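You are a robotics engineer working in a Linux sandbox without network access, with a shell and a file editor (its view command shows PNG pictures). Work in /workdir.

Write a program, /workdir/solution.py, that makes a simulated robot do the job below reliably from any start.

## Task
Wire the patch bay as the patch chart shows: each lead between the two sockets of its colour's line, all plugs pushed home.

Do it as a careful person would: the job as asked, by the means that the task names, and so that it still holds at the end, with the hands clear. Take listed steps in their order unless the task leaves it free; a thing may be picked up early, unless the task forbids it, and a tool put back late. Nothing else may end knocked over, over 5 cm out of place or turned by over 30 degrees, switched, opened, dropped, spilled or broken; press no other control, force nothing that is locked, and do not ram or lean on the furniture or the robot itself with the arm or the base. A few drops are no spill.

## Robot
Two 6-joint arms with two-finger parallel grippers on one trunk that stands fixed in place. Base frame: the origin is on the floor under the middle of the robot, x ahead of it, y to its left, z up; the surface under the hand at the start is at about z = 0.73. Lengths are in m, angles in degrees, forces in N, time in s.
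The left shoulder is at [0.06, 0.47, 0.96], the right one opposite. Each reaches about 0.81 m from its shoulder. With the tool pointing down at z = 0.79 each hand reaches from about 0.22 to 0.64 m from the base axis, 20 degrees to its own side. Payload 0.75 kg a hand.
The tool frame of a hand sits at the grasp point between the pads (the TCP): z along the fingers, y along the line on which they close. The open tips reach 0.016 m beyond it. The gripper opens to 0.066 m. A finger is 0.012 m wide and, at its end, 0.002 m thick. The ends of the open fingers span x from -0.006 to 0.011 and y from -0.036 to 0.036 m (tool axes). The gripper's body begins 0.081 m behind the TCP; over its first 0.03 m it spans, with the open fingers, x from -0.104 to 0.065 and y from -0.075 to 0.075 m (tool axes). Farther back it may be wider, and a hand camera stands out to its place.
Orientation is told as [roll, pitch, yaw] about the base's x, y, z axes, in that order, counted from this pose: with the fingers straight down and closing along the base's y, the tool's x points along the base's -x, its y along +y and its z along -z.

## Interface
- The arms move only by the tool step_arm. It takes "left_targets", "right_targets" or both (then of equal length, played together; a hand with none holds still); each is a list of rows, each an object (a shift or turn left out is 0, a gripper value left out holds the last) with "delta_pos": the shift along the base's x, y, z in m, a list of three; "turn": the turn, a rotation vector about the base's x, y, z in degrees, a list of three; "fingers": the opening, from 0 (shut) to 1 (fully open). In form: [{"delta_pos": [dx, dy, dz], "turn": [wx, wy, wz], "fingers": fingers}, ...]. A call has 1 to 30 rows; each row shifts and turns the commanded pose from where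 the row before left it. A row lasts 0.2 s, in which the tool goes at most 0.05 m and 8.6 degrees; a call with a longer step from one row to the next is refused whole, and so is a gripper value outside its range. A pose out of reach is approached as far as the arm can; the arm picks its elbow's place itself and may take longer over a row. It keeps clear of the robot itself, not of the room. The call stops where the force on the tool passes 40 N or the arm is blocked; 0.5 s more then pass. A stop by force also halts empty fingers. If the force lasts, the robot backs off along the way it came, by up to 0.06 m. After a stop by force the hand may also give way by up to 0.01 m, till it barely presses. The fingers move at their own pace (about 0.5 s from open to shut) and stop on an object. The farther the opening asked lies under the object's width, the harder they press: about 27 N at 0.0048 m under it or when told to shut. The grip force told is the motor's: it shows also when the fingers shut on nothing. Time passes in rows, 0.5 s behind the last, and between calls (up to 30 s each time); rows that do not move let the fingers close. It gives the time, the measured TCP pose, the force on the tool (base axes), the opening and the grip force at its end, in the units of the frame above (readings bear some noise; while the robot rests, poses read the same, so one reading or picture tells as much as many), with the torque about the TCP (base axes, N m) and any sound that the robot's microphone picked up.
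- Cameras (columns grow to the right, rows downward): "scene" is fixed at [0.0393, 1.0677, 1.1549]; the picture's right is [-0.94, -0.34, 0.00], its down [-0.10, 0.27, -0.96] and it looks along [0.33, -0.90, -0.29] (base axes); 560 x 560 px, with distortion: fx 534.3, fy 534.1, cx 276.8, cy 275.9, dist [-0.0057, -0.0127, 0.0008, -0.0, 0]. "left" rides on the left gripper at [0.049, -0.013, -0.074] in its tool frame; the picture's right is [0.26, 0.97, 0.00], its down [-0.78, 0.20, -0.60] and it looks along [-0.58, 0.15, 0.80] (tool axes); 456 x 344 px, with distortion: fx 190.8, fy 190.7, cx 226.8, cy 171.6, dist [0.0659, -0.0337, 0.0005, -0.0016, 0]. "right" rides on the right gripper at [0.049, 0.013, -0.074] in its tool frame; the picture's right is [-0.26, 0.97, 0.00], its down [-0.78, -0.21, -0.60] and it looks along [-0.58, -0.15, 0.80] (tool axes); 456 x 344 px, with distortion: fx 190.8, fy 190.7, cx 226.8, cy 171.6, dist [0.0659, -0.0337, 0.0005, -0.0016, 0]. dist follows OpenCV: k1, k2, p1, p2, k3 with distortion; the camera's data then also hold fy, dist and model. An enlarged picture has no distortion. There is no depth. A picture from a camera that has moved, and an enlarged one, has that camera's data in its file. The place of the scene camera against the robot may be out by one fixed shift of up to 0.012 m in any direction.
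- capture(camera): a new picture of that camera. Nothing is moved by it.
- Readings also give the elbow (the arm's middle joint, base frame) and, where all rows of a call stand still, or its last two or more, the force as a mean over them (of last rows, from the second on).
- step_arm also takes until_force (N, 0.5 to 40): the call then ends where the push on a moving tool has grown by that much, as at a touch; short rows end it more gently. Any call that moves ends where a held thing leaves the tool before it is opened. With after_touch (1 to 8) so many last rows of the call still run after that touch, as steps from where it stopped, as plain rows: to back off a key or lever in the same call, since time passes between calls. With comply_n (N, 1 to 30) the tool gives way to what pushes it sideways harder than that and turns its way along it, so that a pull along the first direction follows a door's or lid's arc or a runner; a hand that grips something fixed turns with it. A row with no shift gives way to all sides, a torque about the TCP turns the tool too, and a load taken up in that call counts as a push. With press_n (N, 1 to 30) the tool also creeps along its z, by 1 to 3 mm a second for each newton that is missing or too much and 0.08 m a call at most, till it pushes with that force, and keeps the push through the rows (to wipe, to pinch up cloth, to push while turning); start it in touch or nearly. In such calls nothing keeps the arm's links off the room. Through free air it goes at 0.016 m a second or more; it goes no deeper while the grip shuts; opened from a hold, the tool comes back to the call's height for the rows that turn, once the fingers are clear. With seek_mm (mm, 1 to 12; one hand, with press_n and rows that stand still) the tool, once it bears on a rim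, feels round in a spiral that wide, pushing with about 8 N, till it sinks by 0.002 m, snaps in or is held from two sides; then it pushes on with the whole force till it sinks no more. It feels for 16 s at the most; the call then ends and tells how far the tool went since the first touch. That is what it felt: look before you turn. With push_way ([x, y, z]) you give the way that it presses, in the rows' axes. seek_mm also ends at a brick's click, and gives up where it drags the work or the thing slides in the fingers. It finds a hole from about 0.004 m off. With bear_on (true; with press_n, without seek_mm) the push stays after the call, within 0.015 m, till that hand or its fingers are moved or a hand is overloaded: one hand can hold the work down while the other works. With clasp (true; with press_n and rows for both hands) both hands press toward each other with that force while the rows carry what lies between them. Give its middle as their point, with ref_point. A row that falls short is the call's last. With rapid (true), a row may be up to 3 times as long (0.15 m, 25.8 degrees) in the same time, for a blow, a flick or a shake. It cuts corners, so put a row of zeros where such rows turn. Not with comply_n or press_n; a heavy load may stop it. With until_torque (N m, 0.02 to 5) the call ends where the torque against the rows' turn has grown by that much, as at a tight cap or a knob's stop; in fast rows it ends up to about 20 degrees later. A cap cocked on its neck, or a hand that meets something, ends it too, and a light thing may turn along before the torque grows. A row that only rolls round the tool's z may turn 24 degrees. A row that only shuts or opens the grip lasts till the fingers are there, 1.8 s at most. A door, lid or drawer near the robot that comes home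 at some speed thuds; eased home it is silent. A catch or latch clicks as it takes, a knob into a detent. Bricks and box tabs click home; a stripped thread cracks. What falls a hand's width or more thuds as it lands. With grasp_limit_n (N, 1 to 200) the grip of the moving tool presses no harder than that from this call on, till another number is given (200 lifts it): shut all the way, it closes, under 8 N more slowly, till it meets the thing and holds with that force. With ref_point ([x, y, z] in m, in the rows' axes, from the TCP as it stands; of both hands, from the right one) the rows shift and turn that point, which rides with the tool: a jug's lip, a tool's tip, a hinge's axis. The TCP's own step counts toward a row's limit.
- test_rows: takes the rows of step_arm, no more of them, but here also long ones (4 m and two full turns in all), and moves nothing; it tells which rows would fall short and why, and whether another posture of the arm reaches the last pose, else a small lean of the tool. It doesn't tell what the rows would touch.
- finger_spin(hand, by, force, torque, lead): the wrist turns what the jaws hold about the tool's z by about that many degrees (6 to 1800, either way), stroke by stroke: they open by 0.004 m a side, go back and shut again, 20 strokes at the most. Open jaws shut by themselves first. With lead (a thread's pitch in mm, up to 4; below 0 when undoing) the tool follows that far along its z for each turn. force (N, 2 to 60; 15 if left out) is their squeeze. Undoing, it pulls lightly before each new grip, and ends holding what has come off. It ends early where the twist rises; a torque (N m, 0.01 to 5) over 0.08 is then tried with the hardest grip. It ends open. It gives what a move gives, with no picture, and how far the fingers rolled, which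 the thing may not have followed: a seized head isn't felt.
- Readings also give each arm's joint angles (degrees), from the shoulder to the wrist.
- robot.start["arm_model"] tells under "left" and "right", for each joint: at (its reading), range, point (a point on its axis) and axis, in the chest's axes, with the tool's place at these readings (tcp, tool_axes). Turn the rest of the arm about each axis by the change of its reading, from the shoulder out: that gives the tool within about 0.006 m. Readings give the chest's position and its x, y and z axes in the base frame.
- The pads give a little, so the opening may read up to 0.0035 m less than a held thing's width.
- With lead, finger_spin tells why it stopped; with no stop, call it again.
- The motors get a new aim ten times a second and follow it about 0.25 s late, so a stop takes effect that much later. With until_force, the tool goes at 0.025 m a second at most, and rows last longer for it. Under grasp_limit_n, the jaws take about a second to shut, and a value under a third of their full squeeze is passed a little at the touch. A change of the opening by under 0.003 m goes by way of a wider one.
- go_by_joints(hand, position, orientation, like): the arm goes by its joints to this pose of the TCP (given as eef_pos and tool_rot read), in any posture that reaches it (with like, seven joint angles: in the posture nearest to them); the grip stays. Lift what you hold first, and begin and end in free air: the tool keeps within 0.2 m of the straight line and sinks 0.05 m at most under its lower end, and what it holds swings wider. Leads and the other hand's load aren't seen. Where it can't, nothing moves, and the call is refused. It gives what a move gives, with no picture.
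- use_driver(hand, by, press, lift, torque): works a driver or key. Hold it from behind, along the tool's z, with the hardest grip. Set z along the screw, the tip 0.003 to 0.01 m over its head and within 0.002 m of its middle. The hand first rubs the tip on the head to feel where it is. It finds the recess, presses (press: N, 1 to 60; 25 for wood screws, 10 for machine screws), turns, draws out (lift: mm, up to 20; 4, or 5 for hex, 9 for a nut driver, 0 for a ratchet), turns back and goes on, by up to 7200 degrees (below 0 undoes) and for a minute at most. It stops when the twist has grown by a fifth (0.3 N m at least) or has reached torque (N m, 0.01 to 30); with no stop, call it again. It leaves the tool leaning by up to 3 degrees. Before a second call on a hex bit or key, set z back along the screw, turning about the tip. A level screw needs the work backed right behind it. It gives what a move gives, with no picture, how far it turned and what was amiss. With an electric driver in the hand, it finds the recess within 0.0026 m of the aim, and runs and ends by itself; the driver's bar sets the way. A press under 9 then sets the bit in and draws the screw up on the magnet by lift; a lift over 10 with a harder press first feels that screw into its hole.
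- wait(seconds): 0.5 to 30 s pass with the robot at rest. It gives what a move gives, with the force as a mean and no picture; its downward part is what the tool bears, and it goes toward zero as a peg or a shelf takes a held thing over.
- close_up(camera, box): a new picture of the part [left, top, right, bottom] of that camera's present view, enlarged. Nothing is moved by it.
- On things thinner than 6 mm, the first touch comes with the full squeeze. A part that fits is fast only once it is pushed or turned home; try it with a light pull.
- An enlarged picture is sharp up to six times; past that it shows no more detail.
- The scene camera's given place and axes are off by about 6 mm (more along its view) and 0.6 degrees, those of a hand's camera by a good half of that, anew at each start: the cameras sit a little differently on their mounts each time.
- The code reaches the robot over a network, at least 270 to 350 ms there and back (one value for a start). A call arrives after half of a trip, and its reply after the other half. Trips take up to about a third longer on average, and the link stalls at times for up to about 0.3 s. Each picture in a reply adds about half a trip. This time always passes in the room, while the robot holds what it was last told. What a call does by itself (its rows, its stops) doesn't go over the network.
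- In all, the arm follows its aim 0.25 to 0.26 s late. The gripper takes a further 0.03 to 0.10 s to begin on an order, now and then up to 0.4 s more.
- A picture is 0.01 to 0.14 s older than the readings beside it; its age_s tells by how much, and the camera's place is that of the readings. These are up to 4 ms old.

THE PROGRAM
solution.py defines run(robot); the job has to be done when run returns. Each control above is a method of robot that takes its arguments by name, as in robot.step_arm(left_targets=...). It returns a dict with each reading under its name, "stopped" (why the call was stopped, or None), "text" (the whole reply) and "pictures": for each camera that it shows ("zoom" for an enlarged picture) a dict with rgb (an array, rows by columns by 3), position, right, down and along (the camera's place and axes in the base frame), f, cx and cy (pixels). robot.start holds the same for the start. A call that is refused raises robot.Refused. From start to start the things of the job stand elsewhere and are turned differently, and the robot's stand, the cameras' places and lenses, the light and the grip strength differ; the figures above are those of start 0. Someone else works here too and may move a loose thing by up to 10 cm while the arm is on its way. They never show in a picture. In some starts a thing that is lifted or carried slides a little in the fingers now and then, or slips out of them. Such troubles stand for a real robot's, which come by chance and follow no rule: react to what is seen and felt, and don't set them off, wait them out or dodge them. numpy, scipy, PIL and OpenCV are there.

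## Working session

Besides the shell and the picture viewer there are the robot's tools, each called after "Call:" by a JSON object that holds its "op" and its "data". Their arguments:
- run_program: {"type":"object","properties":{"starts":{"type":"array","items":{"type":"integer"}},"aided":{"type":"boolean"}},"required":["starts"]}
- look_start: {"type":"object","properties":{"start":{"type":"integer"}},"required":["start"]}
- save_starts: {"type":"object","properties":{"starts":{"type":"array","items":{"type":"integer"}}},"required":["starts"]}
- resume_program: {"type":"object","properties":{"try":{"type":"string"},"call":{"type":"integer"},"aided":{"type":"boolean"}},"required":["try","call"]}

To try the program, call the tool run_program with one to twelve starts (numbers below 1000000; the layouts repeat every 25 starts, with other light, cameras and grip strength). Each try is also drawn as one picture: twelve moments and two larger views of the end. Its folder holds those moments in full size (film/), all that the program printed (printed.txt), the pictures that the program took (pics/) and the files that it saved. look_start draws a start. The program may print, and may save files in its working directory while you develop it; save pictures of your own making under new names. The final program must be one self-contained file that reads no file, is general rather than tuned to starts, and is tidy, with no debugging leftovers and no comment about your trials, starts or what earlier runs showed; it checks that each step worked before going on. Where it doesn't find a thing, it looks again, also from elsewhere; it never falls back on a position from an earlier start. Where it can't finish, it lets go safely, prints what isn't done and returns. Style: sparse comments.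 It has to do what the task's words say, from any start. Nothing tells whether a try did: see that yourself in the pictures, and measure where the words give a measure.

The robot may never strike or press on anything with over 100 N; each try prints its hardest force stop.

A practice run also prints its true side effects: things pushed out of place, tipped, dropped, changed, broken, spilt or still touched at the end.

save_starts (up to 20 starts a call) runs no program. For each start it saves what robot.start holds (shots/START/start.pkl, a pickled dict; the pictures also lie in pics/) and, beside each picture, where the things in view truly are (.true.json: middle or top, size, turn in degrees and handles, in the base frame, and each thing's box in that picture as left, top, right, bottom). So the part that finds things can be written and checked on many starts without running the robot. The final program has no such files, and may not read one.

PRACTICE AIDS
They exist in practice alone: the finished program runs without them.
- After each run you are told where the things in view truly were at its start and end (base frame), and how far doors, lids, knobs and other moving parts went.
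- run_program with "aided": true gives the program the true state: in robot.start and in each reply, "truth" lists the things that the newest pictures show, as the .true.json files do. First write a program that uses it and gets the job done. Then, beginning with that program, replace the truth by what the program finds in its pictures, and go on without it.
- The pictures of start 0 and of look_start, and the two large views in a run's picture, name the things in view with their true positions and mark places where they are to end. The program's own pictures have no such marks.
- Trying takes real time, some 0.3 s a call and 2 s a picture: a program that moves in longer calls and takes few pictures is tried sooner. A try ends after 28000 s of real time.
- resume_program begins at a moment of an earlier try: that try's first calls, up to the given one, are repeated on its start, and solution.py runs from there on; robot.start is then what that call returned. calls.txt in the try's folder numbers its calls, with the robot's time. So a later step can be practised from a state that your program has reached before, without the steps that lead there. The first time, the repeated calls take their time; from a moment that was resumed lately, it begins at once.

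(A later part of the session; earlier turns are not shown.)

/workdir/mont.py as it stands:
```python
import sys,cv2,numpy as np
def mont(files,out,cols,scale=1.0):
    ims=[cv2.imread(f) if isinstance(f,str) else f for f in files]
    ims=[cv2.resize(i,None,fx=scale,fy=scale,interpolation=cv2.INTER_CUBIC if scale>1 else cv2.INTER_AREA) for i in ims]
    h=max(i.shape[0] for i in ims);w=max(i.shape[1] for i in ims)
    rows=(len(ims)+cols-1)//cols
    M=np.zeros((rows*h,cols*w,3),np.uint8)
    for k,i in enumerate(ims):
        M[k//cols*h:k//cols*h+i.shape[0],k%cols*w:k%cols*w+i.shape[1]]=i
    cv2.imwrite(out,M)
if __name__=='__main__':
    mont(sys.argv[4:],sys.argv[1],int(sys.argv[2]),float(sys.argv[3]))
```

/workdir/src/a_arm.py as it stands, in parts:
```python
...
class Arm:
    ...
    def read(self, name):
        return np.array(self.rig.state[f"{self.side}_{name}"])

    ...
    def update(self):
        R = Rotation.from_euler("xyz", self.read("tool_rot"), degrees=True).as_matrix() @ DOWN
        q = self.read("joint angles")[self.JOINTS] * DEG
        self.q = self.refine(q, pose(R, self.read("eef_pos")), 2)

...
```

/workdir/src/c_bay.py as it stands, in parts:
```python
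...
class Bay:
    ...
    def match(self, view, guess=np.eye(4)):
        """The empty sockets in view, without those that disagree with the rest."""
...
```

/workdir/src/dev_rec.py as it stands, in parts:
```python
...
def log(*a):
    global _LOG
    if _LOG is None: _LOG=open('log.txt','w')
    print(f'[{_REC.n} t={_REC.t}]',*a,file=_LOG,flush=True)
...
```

```bash
cd /workdir; cat src/d_plugs.py; for s in 45 48 54 62 64 66 67 72 74; do echo $s; grep -E "follow|relocate" runs/019_start$s/log.txt | tail -2; done
```

```text
# ---------------------------------------------------------------- plugs

# Tints as the logarithms of red and of blue over green, with the panel as white.
TINTS = {"red": (1.1, -0.05), "orange": (0.62, -0.9), "yellow": (0.15, -1.1), "green": (-0.8, -0.55),
         "blue": (-0.55, 0.62), "purple": (0.42, 0.68), "white": (0.0, 0.0)}
# The table's tint, and how a deep shadow shifts every tint.
WOOD, SHADOW = np.array([0.26, -0.46]), np.array([0.14, -0.33])
# A plug's radius, and the places of its parts along it from the middle of its coloured body.
RADIUS, SHOULDER, TIP, TAIL = 0.007, 0.015, 0.045, -0.025
CROSS = cv2.getStructuringElement(cv2.MORPH_CROSS, (3, 3))


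def ramp(value, zero, one):
    return np.clip((value - zero) / (one - zero), 0, 1).astype(np.float32)


def shades(view):
    """How surely each pixel has each lead's colour, or is black, grey or wood."""
    rgb = cv2.GaussianBlur(view.rgb.astype(np.float32) + 3, (0, 0), 0.7) / view.arm.white
    tint = np.log(rgb[..., ::2] / rgb[..., 1:2]) - WOOD
    value, plain = rgb.max(2), np.linalg.norm(tint, axis=2) < 0.15
    levels = view.arm.levels
    levels.append(np.median(value[plain]) if plain.sum() > 500 else np.percentile(value, 70))
    value /= max(levels[-1], 0.9 * np.median(levels))
    tint -= ramp(np.log(value), -0.3, -1)[..., None] * SHADOW
    ways = np.array(list(TINTS.values())) - WOOD
    nearest = np.argmax(tint @ ways.T - (ways ** 2).sum(1) / 2, axis=2)
    lit = ramp(value, 0.25, 0.4)
    maps = {name: lit * (nearest == k) * ramp(tint @ way / (way @ way), 0.3, 0.7)
            for k, (name, way) in enumerate(zip(TINTS, ways))}
    maps["black"] = 1 - lit
    maps["grey"] = np.maximum(maps["white"], maps["black"])
    wood = maps["wood"] = ramp(np.linalg.norm(tint, axis=2), 0.28, 0.14) * ramp(value, 0.2, 0.3)
    light = (cv2.blur(wood * value, (61, 61)) + 0.03) / (cv2.blur(wood, (61, 61)) + 0.03)
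    # White blurs into the wood beside it, and so does blue to a thin grey line.
    maps["white"] = cv2.erode(maps["white"] * ramp(value / np.clip(light + 0.05, 0.6, 1), 0.65, 0.9), CROSS)
    return maps


def climb(score, start, steps, rounds=4):
    """Pattern search for the best parameters; score takes many sets at once."""
    moves = lattice(*[(0, -1, 1)] * len(start))
    best, steps = np.array(start, float), np.array(steps, float)
    for _ in range(rounds):
        for _ in range(8):
            scores = score(best + moves * steps)
            best = best + moves[scores.argmax()] * steps
            if not scores.argmax():
                break
        steps /= 2
    return best, scores.max()


def plug_score(view, colour, centres, axes):
    """How well plugs with these middles and directions match the picture, from 0 to 1."""
    sight = unit(centres - view.pose[:3, 3])
    side = unit(np.cross(axes, sight))
    lean = (axes * sight).sum(1, keepdims=True)
    slant = np.abs(lean) / np.sqrt(1 - lean ** 2)

    def mean(name, along, across, bulge=0):
        s, t = (g.ravel() for g in np.meshgrid(along, across))
        s = s + bulge * np.sign(s) * slant * np.sqrt(np.maximum(RADIUS ** 2 - t ** 2, 0))
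        points = centres[:, None] + s[..., None] * axes[:, None] + t[:, None] * side[:, None]
        return sample(view.shades[name], view.project(points)).mean(1)

    length = np.linspace(-0.012, 0.012, 7)
    body = mean(colour, length, np.linspace(-0.0058, 0.0058, 5))
    beside = mean(colour, length, [-0.0082, 0.0082])
    ends = (mean(colour, [-0.0135, 0.0135], [-0.005, 0.005], 1) - mean(colour, [-0.0165, 0.0165], [-0.005, 0.005], 1))
    reach = np.linspace(0.025, 0.041, 6)
    pin = mean("grey", reach, [-0.0022, 0, 0.0022]) - 0.5 * mean("grey", reach, [-0.0042, 0.0042])
    relief = mean("black", [-0.019, -0.022], [-0.0015, 0.0015]) - mean("black", [0.019, 0.022], [-0.0015, 0.0015]) / 2
    cable = mean(colour, [-0.029, -0.033], [0]) - mean(colour, [0.029, 0.033], [0])
    return 0.5 * body - 0.3 * beside + 0.15 * ends + 0.2 * pin + 0.1 * relief + 0.05 * cable


class Plug:
    def __init__(self, colour, centre, axis, score):
        self.colour, self.centre, self.axis, self.score = colour, centre, axis, score

    def at(self, along):
        return self.centre + np.multiply.outer(along, self.axis)

    def moved(self, T):
        return Plug(self.colour, apply(T, self.centre), T[:3, :3] @ self.axis, self.score)


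def lying(params):
    x, y, yaw = params.T
    return np.c_[x, y, 0 * x + TABLE + RADIUS], np.c_[np.cos(yaw), np.sin(yaw), 0 * x]


def trailing(view, plug):
    """How well a cable shows behind a plug, farther out than a pin would reach."""
    ways = level(heading(-plug.axis) + np.arange(-40, 41, 4))
    points = plug.at(-0.03) + np.multiply.outer(np.arange(0.02, 0.036, 0.003), ways)
    return sample(view.shades[plug.colour], view.project(points)).mean(0).max()


def find_plugs(view, colour, region, in_sight=lambda point: True):
    """Plugs of this colour that lie on the table within the bounds of these points."""
    cell, low, high = 0.0015, np.min(region, 0)[:2], np.max(region, 0)[:2]
    grid = np.dstack(np.broadcast_arrays(*np.ix_(*map(np.arange, low, high, (cell, cell))), TABLE + RADIUS))
    px = view.project(grid)
    cover = cv2.GaussianBlur(sample(view.shades[colour], px) * view.inside(px), (0, 0), 0.005 / cell)
    seeds = grid[(cover == cv2.dilate(cover, np.ones((7, 7)))) & (cover > 0.5)][:20]
    around = lattice(*[np.arange(-0.008, 0.009, 0.004)] * 2, np.arange(0, 360, 10) * DEG)

    def score(params):
        return plug_score(view, colour, *lying(params))

    plugs = []
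    for seed in filter(in_sight, seeds):
        starts = around + [*seed[:2], 0]
        scores = score(starts)
        # Two plugs that touch show as one patch.
        while scores.max() > 0.3:
            first = starts[scores.argmax()]
            tries = [climb(score, first + [0, 0, flip], [0.002, 0.002, 6 * DEG]) for flip in (0, np.pi)]
            both = [Plug(colour, *(v[0] for v in lying(best[None])), value) for best, value in tries]
            plugs.append(max(both, key=lambda plug: plug.score + 0.25 * trailing(view, plug)))
            scores[np.abs((starts - first) @ level(first[2] / DEG + 90)) < 0.009] = 0
    return [plug for plug in plugs if plug.score > 0.45]


def triangulate(views, plug):
    """The plug as several views show it together; it may be propped up."""
    sight = plug.centre - views[-1].pose[:3, 3]

    def placed(params):
        x, y, rise, yaw, tilt = params.T[..., None]
        centres = plug.centre + x * X + y * Y + rise * sight / sight[2]
        return centres, np.cos(tilt) * level(yaw[:, 0]) + np.sin(tilt) * Z

    def score(params):
        return np.mean([plug_score(view, plug.colour, *placed(params)) for view in views], 0)

    rises = TABLE + RADIUS + np.arange(0, 0.06, 0.003) - plug.centre[2]
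    starts = lattice([0], [0], rises, heading(plug.axis) + np.array([0, -10, 10]), np.arange(-40, 41, 10) * DEG)
    best, value = climb(score, starts[score(starts).argmax()], [0.001, 0.001, 0.003, 3, 5 * DEG], 2)
    return Plug(plug.colour, *(v[0] for v in placed(best[None])), value)


def distinct(sightings):
    """Each plug once, the surest first, from the plugs found in each of several views."""
    kept = {}
    for plug, k in sorted(((p, k) for k, plugs in enumerate(sightings) for p in plugs), key=lambda s: -s[0].score):
        if all(np.linalg.norm(plug.centre - p.centre) > (0.012 if kept[p] == k else 0.02) for p in kept):
            kept[plug] = k
    return list(kept)


# Points on a plug's edges, seen from behind: place along it, radius, angle round it, and slope if on a flank.
FAR, NEAR = np.r_[112:145:8, -144:-111:8], np.r_[-60:61:12]
EDGES = np.array(
    [(place, radius, angle * DEG, np.nan) for place, radius, angles in (
        (-0.0242, 0.0029, FAR), (-0.0152, 0.0041, NEAR), (-0.0147, 0.0063, FAR), (0.0148, 0.0068, NEAR),
        (0.0442, 0.003, NEAR)) for angle in angles]
    + [(place, radius + slope * (place - first), side * 90 * DEG, slope) for first, last, radius, slope in (
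        (-0.023, -0.017, 0.0031, 0.12), (-0.012, 0.012, 0.0067, 0), (0.026, 0.043, 0.0031, 0))
       for place in np.linspace(first, last, 8) for side in (1, -1)])


def outlines(centres, axes, eye):
    """Points on the edges of many plugs, and the edges' normals across the line of sight."""
    place, radius, angle, slope = EDGES.T[..., None]
    centres, axes, flank = centres[:, None], axes[:, None], ~np.isnan(slope)
    side = unit(np.cross(axes, centres - eye))
    near = np.cross(axes, side)
    angle = angle - flank * np.sign(angle) * radius / ((eye - centres) * near).sum(2, keepdims=True)
    out = np.cos(angle) * near + np.sin(angle) * side
    points = centres + place * axes + radius * out
    tangents = np.where(flank, axes + np.nan_to_num(slope) * out, np.cos(angle) * side - np.sin(angle) * near)
    return points, unit(np.cross(tangents, points - eye))


def edge_score(view, centres, axes, upto=TIP):
    points, normals = (v[:, EDGES[:, 0] <= upto] for v in outlines(centres, axes, view.pose[:3, 3]))
    a, b = (sample(view.soft, view.project(points + s * normals)) for s in (0.0005, -0.0005))
    return np.minimum(np.linalg.norm(a - b, axis=2) / 2, 1).mean(1)


def edge_offsets(view, points, normals, reach):
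    """How far along the normals the picture's edges lie, and how distinct they are."""
    cell = 0.25 * np.linalg.norm(points[0] - view.pose[:3, 3]) / view.lens["f"]
    t = np.arange(-int(2 * reach / cell) - 4, int(2 * reach / cell) + 5) * cell
    line = sample(view.soft, view.project(points[:, None] + t[:, None] * normals[:, None]))
    step, t = np.linalg.norm(line[:, 8:] - line[:, :-8], axis=2), t[4:-4]
    step = cv2.blur(step, (3, 1))
    peak = (step == cv2.dilate(step, np.ones((1, 7)))) * np.sqrt(step) * np.exp(-0.5 * (t / reach) ** 2)
    best = peak.argmax(1)
    return t[best], ramp(step[np.arange(len(best)), best], 0.15, 0.8) * (np.abs(t[best]) < 1.9 * reach)


def fit_outline(view, plug, spread):
    """The plug nearby whose outline follows the picture; spread is for its shift and turn in the tool's axes."""
    prior, R = plug, np.kron(np.eye(2), view.tool[:3, :3])
    weights = R @ np.diag(np.array(spread) ** -2.0) @ R.T
    for reach in (0.0006, 0.0004, 0.0003):
        points, normals = (v[0] for v in outlines(plug.centre[None], plug.axis[None], view.pose[:3, 3]))
        offsets, trust = edge_offsets(view, points, normals, reach)
        trust *= view.inside(view.project(points), 3)
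        J = np.c_[normals, np.cross(points - plug.centre, normals)]
        back = np.r_[prior.centre - plug.centre, np.cross(plug.axis, prior.axis)]
        step = np.zeros(6)
        for _ in range(5):
            w = trust / (1 + ((offsets - J @ step) / (0.5 * reach)) ** 2) / 0.0004 ** 2
            step = np.linalg.solve(J.T * w @ J + weights, J.T @ (w * offsets) + weights @ back)
        agreed = np.mean(trust * (np.abs(offsets - J @ step) < 0.0003))
        plug = Plug(plug.colour, plug.centre + step[:3], rot(step[3:]) @ plug.axis, agreed)
    return plug


def find_held(view, guess):
    """The plug between the fingers, in the tool frame."""
    R = view.tool[:3, :3]

    def placed(params):
        along, y, lift, tilt = params.T[..., None]
        up = np.cross(Y, guess.axis)
        centres = guess.centre + along * guess.axis + y * Y + lift * up
        return apply(view.tool, centres), (np.cos(tilt) * guess.axis + np.sin(tilt) * up) @ R.T

    def score(params):
        return edge_score(view, *placed(params))

    fits = []
    for slide, tilt in ((2, 4), (8, 12), (14, 36)):
        grid = lattice(range(-slide, slide + 1), (-0.8, 0, 0.8), [0], range(-tilt, tilt + 1, 2))
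        grid *= [0.001, 0.001, 0.001, DEG]
        for start in grid[np.argsort(-score(grid))[:2]]:
            best = climb(score, start, [0.0005, 0.0003, 0.001, DEG], 2)[0]
            plug = Plug(guess.colour, *(v[0] for v in placed(best[None])), 0)
            fits.append(fit_outline(view, plug, [0.002, 0.0007, 0.002, DEG, 5 * DEG, DEG]))
        plug = max(fits, key=lambda p: p.score)
        if plug.score > 0.8:
            break
    return plug.moved(inv(view.tool))


def find_snare(view, plug):
    """The way away from another cable that lies over this lifted plug, or None."""
    side = unit(np.cross(plug.axis, plug.centre - view.pose[:3, 3]))
    along, across = np.meshgrid(np.arange(-0.035, 0.02, 0.0005), np.arange(-0.02, 0.02, 0.0005))
    px = view.project(plug.at(along) + across[..., None] * side)
    body, beyond = (np.abs(along) < 0.014) & (np.abs(across) < 0.0055), (np.abs(across) > 0.009) | (along < -0.024)
    for colour in sorted(set(TINTS) - {plug.colour}):
        count, patches = cv2.connectedComponents(np.uint8(sample(view.shades[colour], px) > 0.5))
        for patch in (patches == k for k in range(1, count)):
            if patch[body].mean() > 0.05 and patch[beyond].sum() > 100:
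                return -np.sign(across[patch & body].mean()) * unit(side * [1, 1, 0])
    return None


def find_seated(view, colour, mouth):
    """The plug that stands in a socket, in the frame of its mouth, or None."""
    places = lattice(np.arange(-0.046, -0.008, 0.0005), np.arange(-0.003, 0.0031, 0.0005), [0])
    centres, axes = apply(mouth, places), np.tile(mouth[:3, 0], (len(places), 1))
    edges, tints = edge_score(view, centres, axes, SHOULDER), plug_score(view, colour, centres, axes)
    best = np.argmax(edges + tints / 2)
    log('seated', colour, places[best, :2] * 1000, round(edges[best], 2), round(tints[best], 2))
    return Plug(colour, places[best], X, edges[best]) if edges[best] > 0.6 and tints[best] > 0.3 else None
45
[758 t=1349.3] relocate [ 3.   1.  -2.5] 14.9 15.1
[758 t=1349.3] follow [ 6 14] [-0.023  0.198  0.   ] -0.0034053859663110545
48
[783 t=1482.0] relocate [ 3.   0.  -2.5] 15.3 15.2
[783 t=1482.0] follow [ 6 14] [-0.319  0.257  0.   ] -0.0415833431435519
54
[792 t=1463.0] relocate [ 1.  -2.   0.5] 15.3 15.3
[792 t=1463.0] follow [ 6 14] [ 0.17  -0.101  0.   ] 0.022687440932817063
62
[761 t=1449.7] relocate [ 0. -1.  0.] 14.0 14.0
[761 t=1449.7] follow [ 6 14] [-0.108 -0.419  0.   ] -0.012132477169790207
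64
[691 t=1294.5] relocate [ 3.  -2.  -1.5] 15.6 15.7
[691 t=1294.5] follow [ 6 14] [-0.165 -0.402  0.   ] -0.018189149907549395
66
[1085 t=1987.9] relocate [ 3.  0. -2.] 15.0 15.0
[1085 t=1987.9] follow [ 6 14] [ 0.202 -0.225  0.   ] 0.026230614180618454
67
[774 t=1467.5] relocate [ 3.  -1.  -1.5] 14.8 14.8
[774 t=1467.5] follow [ 6 14] [ 0.221 -0.389  0.   ] 0.02855130316790697
72
[814 t=1558.6] relocate [ 4.  0. -3.] 13.4 13.4
[814 t=1558.6] follow [ 6 14] [ 0.179 -0.114  0.   ] 0.024699026486591585
74
[989 t=2303.2] relocate [1. 0. 0.] 14.6 14.6
[989 t=2303.2] follow [ 6 14] [ 0.331 -0.052  0.   ] 0.043815537295121595
```

```bash
cd /workdir; cat t47.py; cat t77.py; python3 t77.py 019_start43:741,745,748,763,776
```

```text
# offline planner check of the new job with recorded overviews
from top import *
import time
X,Y,Z,DEG=C.X,C.Y,C.Z,C.DEG
np.set_printoptions(precision=3)
def mkjob(run,which=0):
    path=f'runs/{run}/rec.pkl'
    rig,bay,V=replay(C,path); N=[e for e in load(path) if e[0]=='note' and e[1]=='calibrated'][0][2]
    job=C.Job(rig.robot); job.rig=rig; job.arms=rig.arms; job.bay=bay; job.room=C.Room(rig,bay); job.room.chart=N['chart']; job.room.middle=np.r_[N['place'][:2],C.TABLE]; job.plan(N['lines'])
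    O=[v for v in V if v.tag=='over']; O=[O[i:i+4] for i in range(0,len(O)-3,4)]
    o=O[0] if which==0 else min(O,key=lambda o:abs(o[-1].n-which))
    bay.place=o[0].kw['place']; job.room.filled=dict(o[0].kw['filled'])
    regs=[C.lattice((-0.26,0.17),np.multiply(ys,s),[0])+[*bay.place[:2],C.TABLE] for s in (1,-1) for ys in ((-0.06,0.29),(0.21,0.58))]
    job.room.edge=C.Table(job.room,list(zip(o,regs))).front_edge(); job.table=C.Table(job.room,list(zip(o,regs))); job.o=o
    return job
class Stop(Exception): pass
def stop(*a,**k): raise Stop
if __name__=='__main__':
  for run in sys.argv[1:]:
    job=mkjob(run); print(run,job.bay.place,job.order,job.spreads)
    job.pinch_up=stop; job.pick=stop; job.search=lambda near=None:[]
    for c in job.order:
        print(' ',c,'takers',[a.side for a in job.takers(c)],'hang',[job.hanging(a,C.nominal_hold(c)) is not None for a in job.arms])
    C.log=lambda *a:print('     ',*a)
    for c in job.order:
        t=time.time()
        try:
            if c==job.order[0]: job.start_lead(c)
            else: job.shift(job.cable(c),("aside",),job.is_ready,25)
        except Stop: pass
        except C.Trouble as e: print('   !',e)
        print('      t',round(time.time()-t,1))
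    C.log=lambda *a:None
from lib import *
from mont import mont
ims=[]
for spec in sys.argv[1:]:
    run,ns=spec.split(':'); ns=list(map(int,ns.split(','))); n=0
    for name,args,r in load(f'runs/{run}/rec.pkl')[1:]:
        if name=='note': continue
        n+=1
        if n in ns:
            im=(255*(list(r['pictures'].values())[0]['rgb'][:,:,::-1]/255.)**0.75).astype('u1').copy()
            cv2.putText(im,f'{run[4:]} {n}',(5,18),0,0.6,(0,255,255),2); ims.append(im)
mont(ims,'v/a.png',4,0.8)
```

View /workdir/v/a.png

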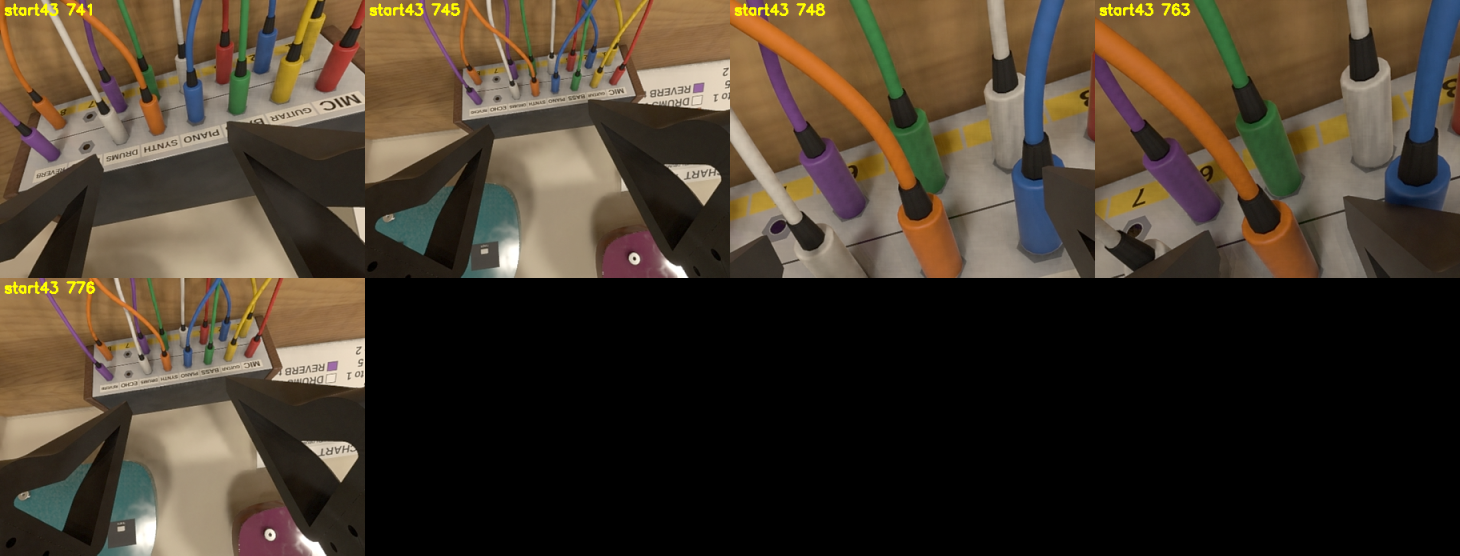

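View /workdir/runs/019_start43/film.png

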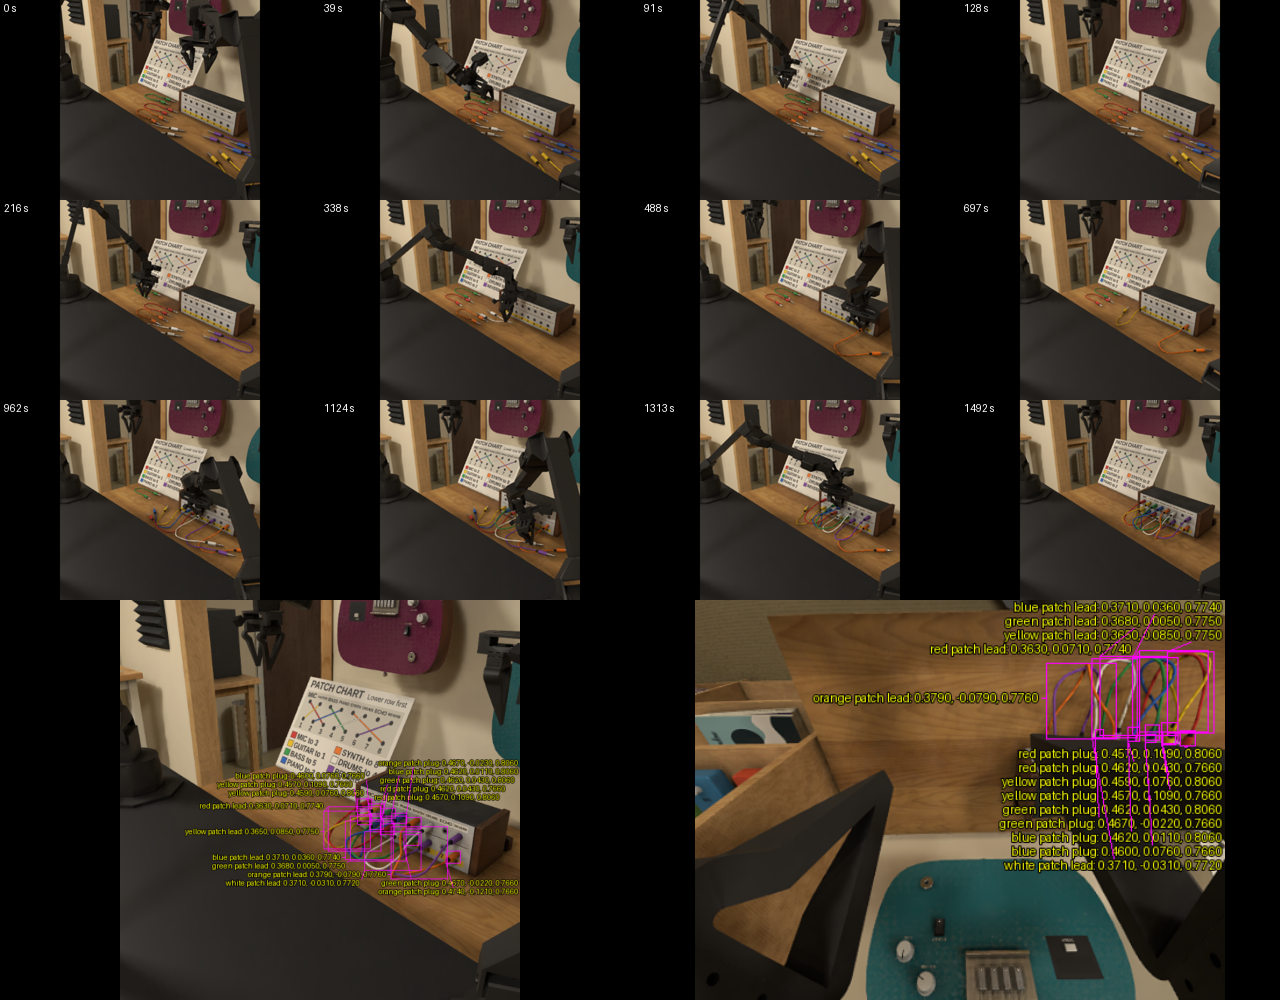

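```bash
cd /workdir; awk -F'[][ ]' '$2>=640 && $2<=682' runs/019_start43/log.txt | cut -c1-200; echo; awk -F'[][ ]' '$2>=966 && $2<=1018' runs/019_start66/log.txt | cut -c1-200
```

```text
[640 t=1267.5] plugs blue [(array([-0.105,  0.222]), 58, 0.95)]
[640 t=1267.5] ===== blue 11 left -3 22 0
[642 t=1274.4] hover [-0.25 -0.75  0.  ] 0.0 0.87
[644 t=1276.5] hover [-1. -2.  0.] 0.0 0.84
[644 t=1276.5] triangulated [ 2.28   3.126 -4.5  ] 2.5 0.9
[644 t=1276.5] finger room -0.1 -0.003 0.028 
[645 t=1279.6] down [-0.272 -0.114 -0.602] 0.6599661363132503
[646 t=1280.9] shut 0.2602032789238429 0.0119
[648 t=1282.3] lifted 0.87 [ 1.226 -0.748 13.686] 23.0 0.0119 True
[648 t=1282.3] way (np.float64(3.034022084062876), 0)
[651 t=1288.7] held 0.83 [ 0.737 -0.695 14.472] 22.6 0.0119
[651 t=1288.7] hole [-0.225  0.075] 0.98
[652 t=1290.8] near [-3.92  -0.063  0.002]
[653 t=1295.8] poke [ 0.818 -0.712 -3.632]
[654 t=1297.5] again [ 1.053  0.176 -3.469]
[655 t=1299.1] again [ 2.181  0.118 -1.294]
[656 t=1300.6] confirm [ 5.866 -0.125 -1.56 ]
[657 t=1302.2] push 0 [ 8.31  -0.128 -1.937]
[658 t=1303.9] push 4 [11.231 -0.322 -2.021]
[659 t=1305.6] push 4 [12.057 -0.37  -1.838]
[660 t=1307.4] push 8 [16.584 -0.296 -1.776]
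[661 t=1309.0] push 8 [17.719 -0.098 -1.118]
[662 t=1310.7] push 12 [18.83  -0.464 -1.363]
[663 t=1312.5]    step_arm stopped in row 4 (left hand): the arm was blocked; the commanded pose is now the measured one []
[663 t=1312.5] push 16 [25.852  0.756  1.347]
[664 t=1314.1] unloaded [25.935  0.638  1.253]
[665 t=1314.1] held 0.69 [ 1.491 -0.776 14.166] 25.1 0.0119
[666 t=1317.0] push 0 [25.282 -0.649 -0.801]
[667 t=1318.7] push 4 [25.499 -1.399 -1.297]
[668 t=1320.4] push 8 [25.706 -1.625 -1.402]
[669 t=1322.0] push 12 [26.108 -1.694 -1.682]
[670 t=1323.8]    step_arm stopped in row 4 (left hand): the arm was blocked; the commanded pose is now the measured one []
[670 t=1323.8] push 16 [26.746 -0.779 -0.439]
[671 t=1325.5] unloaded [26.65  -0.434 -0.344]
[672 t=1325.5] held 0.7 [ 1.747 -0.992 13.886] 25.5 0.0119
[672 t=1325.5] drive Traceback (most recent call last):
[672 t=1325.5] let go 0.0119 33.2
[676 t=1331.0] follow [ 6 14 12] [ 0.282 -0.247  0.   ] -0.13162260851442403
[677 t=1331.0] seated blue [-18.   0.] 0.98 0.81
[682 t=1335.0] plugs yellow [(array([-0.049,  0.205]), 34, 0.74)]
[682 t=1335.0] ===== yellow 9 left 14 22 -10

[967 t=1796.3] lifted 0.88 [ 3.811 -0.064 10.828] 22.3 0.0125 True
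[967 t=1796.3] way (np.float64(5.758837476614357), 0)
[970 t=1802.4] held 0.93 [ 3.522  0.1   11.683] 18.0 0.0125
[970 t=1802.4] hole [ 0.625 -0.225] 0.79
[971 t=1804.4] near [-4.294 -0.344  0.067]
[972 t=1809.3] poke [-0.274 -1.759 -6.096]
[973 t=1810.9] again [ 0.429  0.279 -0.605]
[974 t=1812.5] again [ 0.425  0.058 -0.398]
[976 t=1813.8] held 0.9 [ 3.659  0.061 11.686] 15.4 0.0125
[976 t=1813.8] hole [ 0.2 -0.3] 0.86
[977 t=1815.8] near [-2.669  1.643  4.155]
[978 t=1816.8] near [-1.822 -0.497  2.195]
[979 t=1821.8] poke [ 0.446 -1.648 -1.399]
[980 t=1823.4] again [ 0.633 -0.521 -3.278]
[981 t=1825.3] again [0.524 1.056 0.604]
[983 t=1826.5] held 0.89 [ 3.507 -0.05  11.361] 14.2 0.0125
[983 t=1826.5] hole [ 0.425 -0.35 ] 0.8
[984 t=1828.5] near [-3.081  0.068  6.236]
[985 t=1829.7] near [-1.952 -0.085  3.802]
[986 t=1834.5] poke [ 0.635 -1.295 -2.596]
[987 t=1836.2] again [-0.307 -0.471 -3.854]
[988 t=1837.8] again [-0.546  2.172  2.485]
[990 t=1839.0] held 0.9 [ 3.718 -0.118 11.052] 12.9 0.0125
[990 t=1839.0] hole [ 0.125 -0.275] 0.76
[991 t=1841.1] near [-2.809 -0.302  4.611]
[992 t=1842.4] near [-1.559 -0.027 -0.523]
[993 t=1847.3] poke [ 2.764 -0.323 -3.575]
[994 t=1848.8] confirm [ 7.598  0.16  -1.199]
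[995 t=1850.4] push 0 [ 8.454  0.048 -1.633]
[996 t=1852.0] push 4 [13.723  0.268 -1.029]
[997 t=1853.7] push 4 [16.192  0.494 -0.927]
[998 t=1855.4] push 8 [17.744  0.791 -1.151]
[999 t=1857.0] push 12 [19.586  0.979 -0.93 ]
[1000 t=1858.5]    step_arm stopped in row 4 (left hand): the arm was blocked; the commanded pose is now the measured one []
[1000 t=1858.5] push 16 [22.171 -0.503 -0.8  ]
[1001 t=1860.1] unloaded [22.004 -0.273 -0.533]
[1002 t=1860.1] held 0.7 [ 4.136 -0.358  8.663] 8.2 0.0125
[1003 t=1863.1] push 0 [21.854 -0.983  3.576]
[1004 t=1864.7] push 4 [22.333 -0.934  1.669]
[1005 t=1866.3] push 8 [23.055 -0.484  1.366]
[1006 t=1868.0] push 12 [25.879  0.267  1.672]
[1007 t=1869.6]    step_arm None ['heard: snap']
[1007 t=1869.6] push 12 [29.256 -0.23   2.05 ]
[1008 t=1871.2] unloaded [28.531 -1.043  1.988]
[1008 t=1871.2] let go 0.0125 28.3
[1012 t=1875.3] follow [ 6 12] [-3.269  2.113  0.   ] 0.210031295785438
[1013 t=1875.3] seated blue [-12.  -2.] 0.96 0.88
[1018 t=1879.2] plugs yellow [(array([-0.036,  0.198]), 20, 0.69)]
[1018 t=1879.2] ===== yellow 9 left 17 22 -10
```

```bash
cd /workdir; cat t55.py; python3 t55.py 019_start43 652 678
```

```text
# list moves of a run between calls
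from lib import *
run,lo,hi=sys.argv[1],int(sys.argv[2]),int(sys.argv[3]); n=0
np.set_printoptions(precision=3)
for name,args,r in load(f'runs/{run}/rec.pkl')[1:]:
    if name=='note':
        if lo<=n<=hi: print('   #',args)
        continue
    n+=1
    if lo<=n<=hi:
        s=[k[:-8] for k in args if k.endswith('_targets')]
        if s:
            s=s[0]; print(n,r['time'],s[0],len(args[s+'_targets']),np.array(r[s+'_eef_pos']),np.array(r[s+'_tool_rot']).round(),r[s+'_opening'],np.array(r[s+'_force']).round(),r.get('heard') or '',(r['stopped'] or '')[:150])
        elif name=='wait': print(n,'wait')
652 1290.8 l 3 [0.43  0.021 0.821] [  3. -22.  -0.] 0.0119 [ 4. -5. -0.]  
653 1295.8 l 20 [0.435 0.021 0.817] [  4. -22.  -1.] 0.0119 [  8. -13.  -1.]  
654 1297.5 l 4 [0.435 0.021 0.818] [  4. -22.  -1.] 0.0119 [-2.  0.  0.]  
655 1299.1 l 4 [0.436 0.022 0.82 ] [  4. -22.  -1.] 0.0119 [ 2. -4. -1.]  
656 1300.6 l 3 [0.44  0.021 0.819] [  3. -22.  -1.] 0.0119 [-9. 11.  2.]  
657 1302.2 l 4 [0.442 0.021 0.819] [  4. -22.  -1.] 0.0119 [-10.  14.   2.]  
658 1303.9 l 4 [0.445 0.021 0.819] [  3. -22.  -1.] 0.0119 [-10.   5.   1.]  
659 1305.6 l 4 [0.446 0.021 0.819] [  3. -22.  -0.] 0.0119 [-16.  14.   2.]  
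660 1307.4 l 4 [0.45  0.022 0.819] [  3. -22.  -1.] 0.0119 [-14.   2.  -1.]  
661 1309.0 l 4 [0.451 0.022 0.82 ] [  3. -22.  -1.] 0.0119 [-22.  13.  -0.]  
662 1310.7 l 4 [0.452 0.022 0.82 ] [  4. -22.  -1.] 0.0119 [-24.   7.  -0.]  
663 1312.5 l 4 [0.459 0.023 0.822] [  3. -22.  -0.] 0.0119 [-6. 10. -2.]  stopped in row 4 (left hand): the arm was blocked; the commanded pose is now the measured one
664 1314.1 l 4 [0.459 0.023 0.822] [  3. -22.  -1.] 0.0119 [-8. 13. -0.]  
   # standoff
666 1317.0 l 4 [0.459 0.021 0.821] [  4. -24.  -0.] 0.0119 [-10.  11.   6.]  
667 1318.7 l 4 [0.46  0.021 0.82 ] [  4. -24.  -0.] 0.0119 [-5. -7.  8.]  
668 1320.4 l 4 [0.46  0.021 0.819] [  3. -25.  -0.] 0.0119 [-9. -9.  6.]  
669 1322.0 l 4 [0.46  0.021 0.819] [  3. -25.  -0.] 0.0119 [-15.  -9.   3.]  
670 1323.8 l 4 [0.461 0.022 0.82 ] [  3. -25.   0.] 0.0119 [-7. 12. -0.]  stopped in row 4 (left hand): the arm was blocked; the commanded pose is now the measured one
671 1325.5 l 4 [0.461 0.022 0.82 ] [  3. -25.   0.] 0.0119 [-7. 11. -1.]  
   # standoff
673 1328.3 l 1 [0.46  0.023 0.82 ] [  3. -24.   0.] 0.0222 [-4.  6. -1.]  
674 1329.5 l 2 [0.46  0.023 0.843] [  3. -24.   0.] 0.0222 [ 1. -1. -6.]  
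675 1331.0 l 3 [0.426 0.019 0.875] [  3. -24.  -0.] 0.0658 [ 10. -14.  -2.]  
   # panel
   # after
678 1335.0 l 9 [0.321 0.303 1.115] [  1.   2. -15.] 0.0658 [ 0. -2. -5.]  
   # over
```

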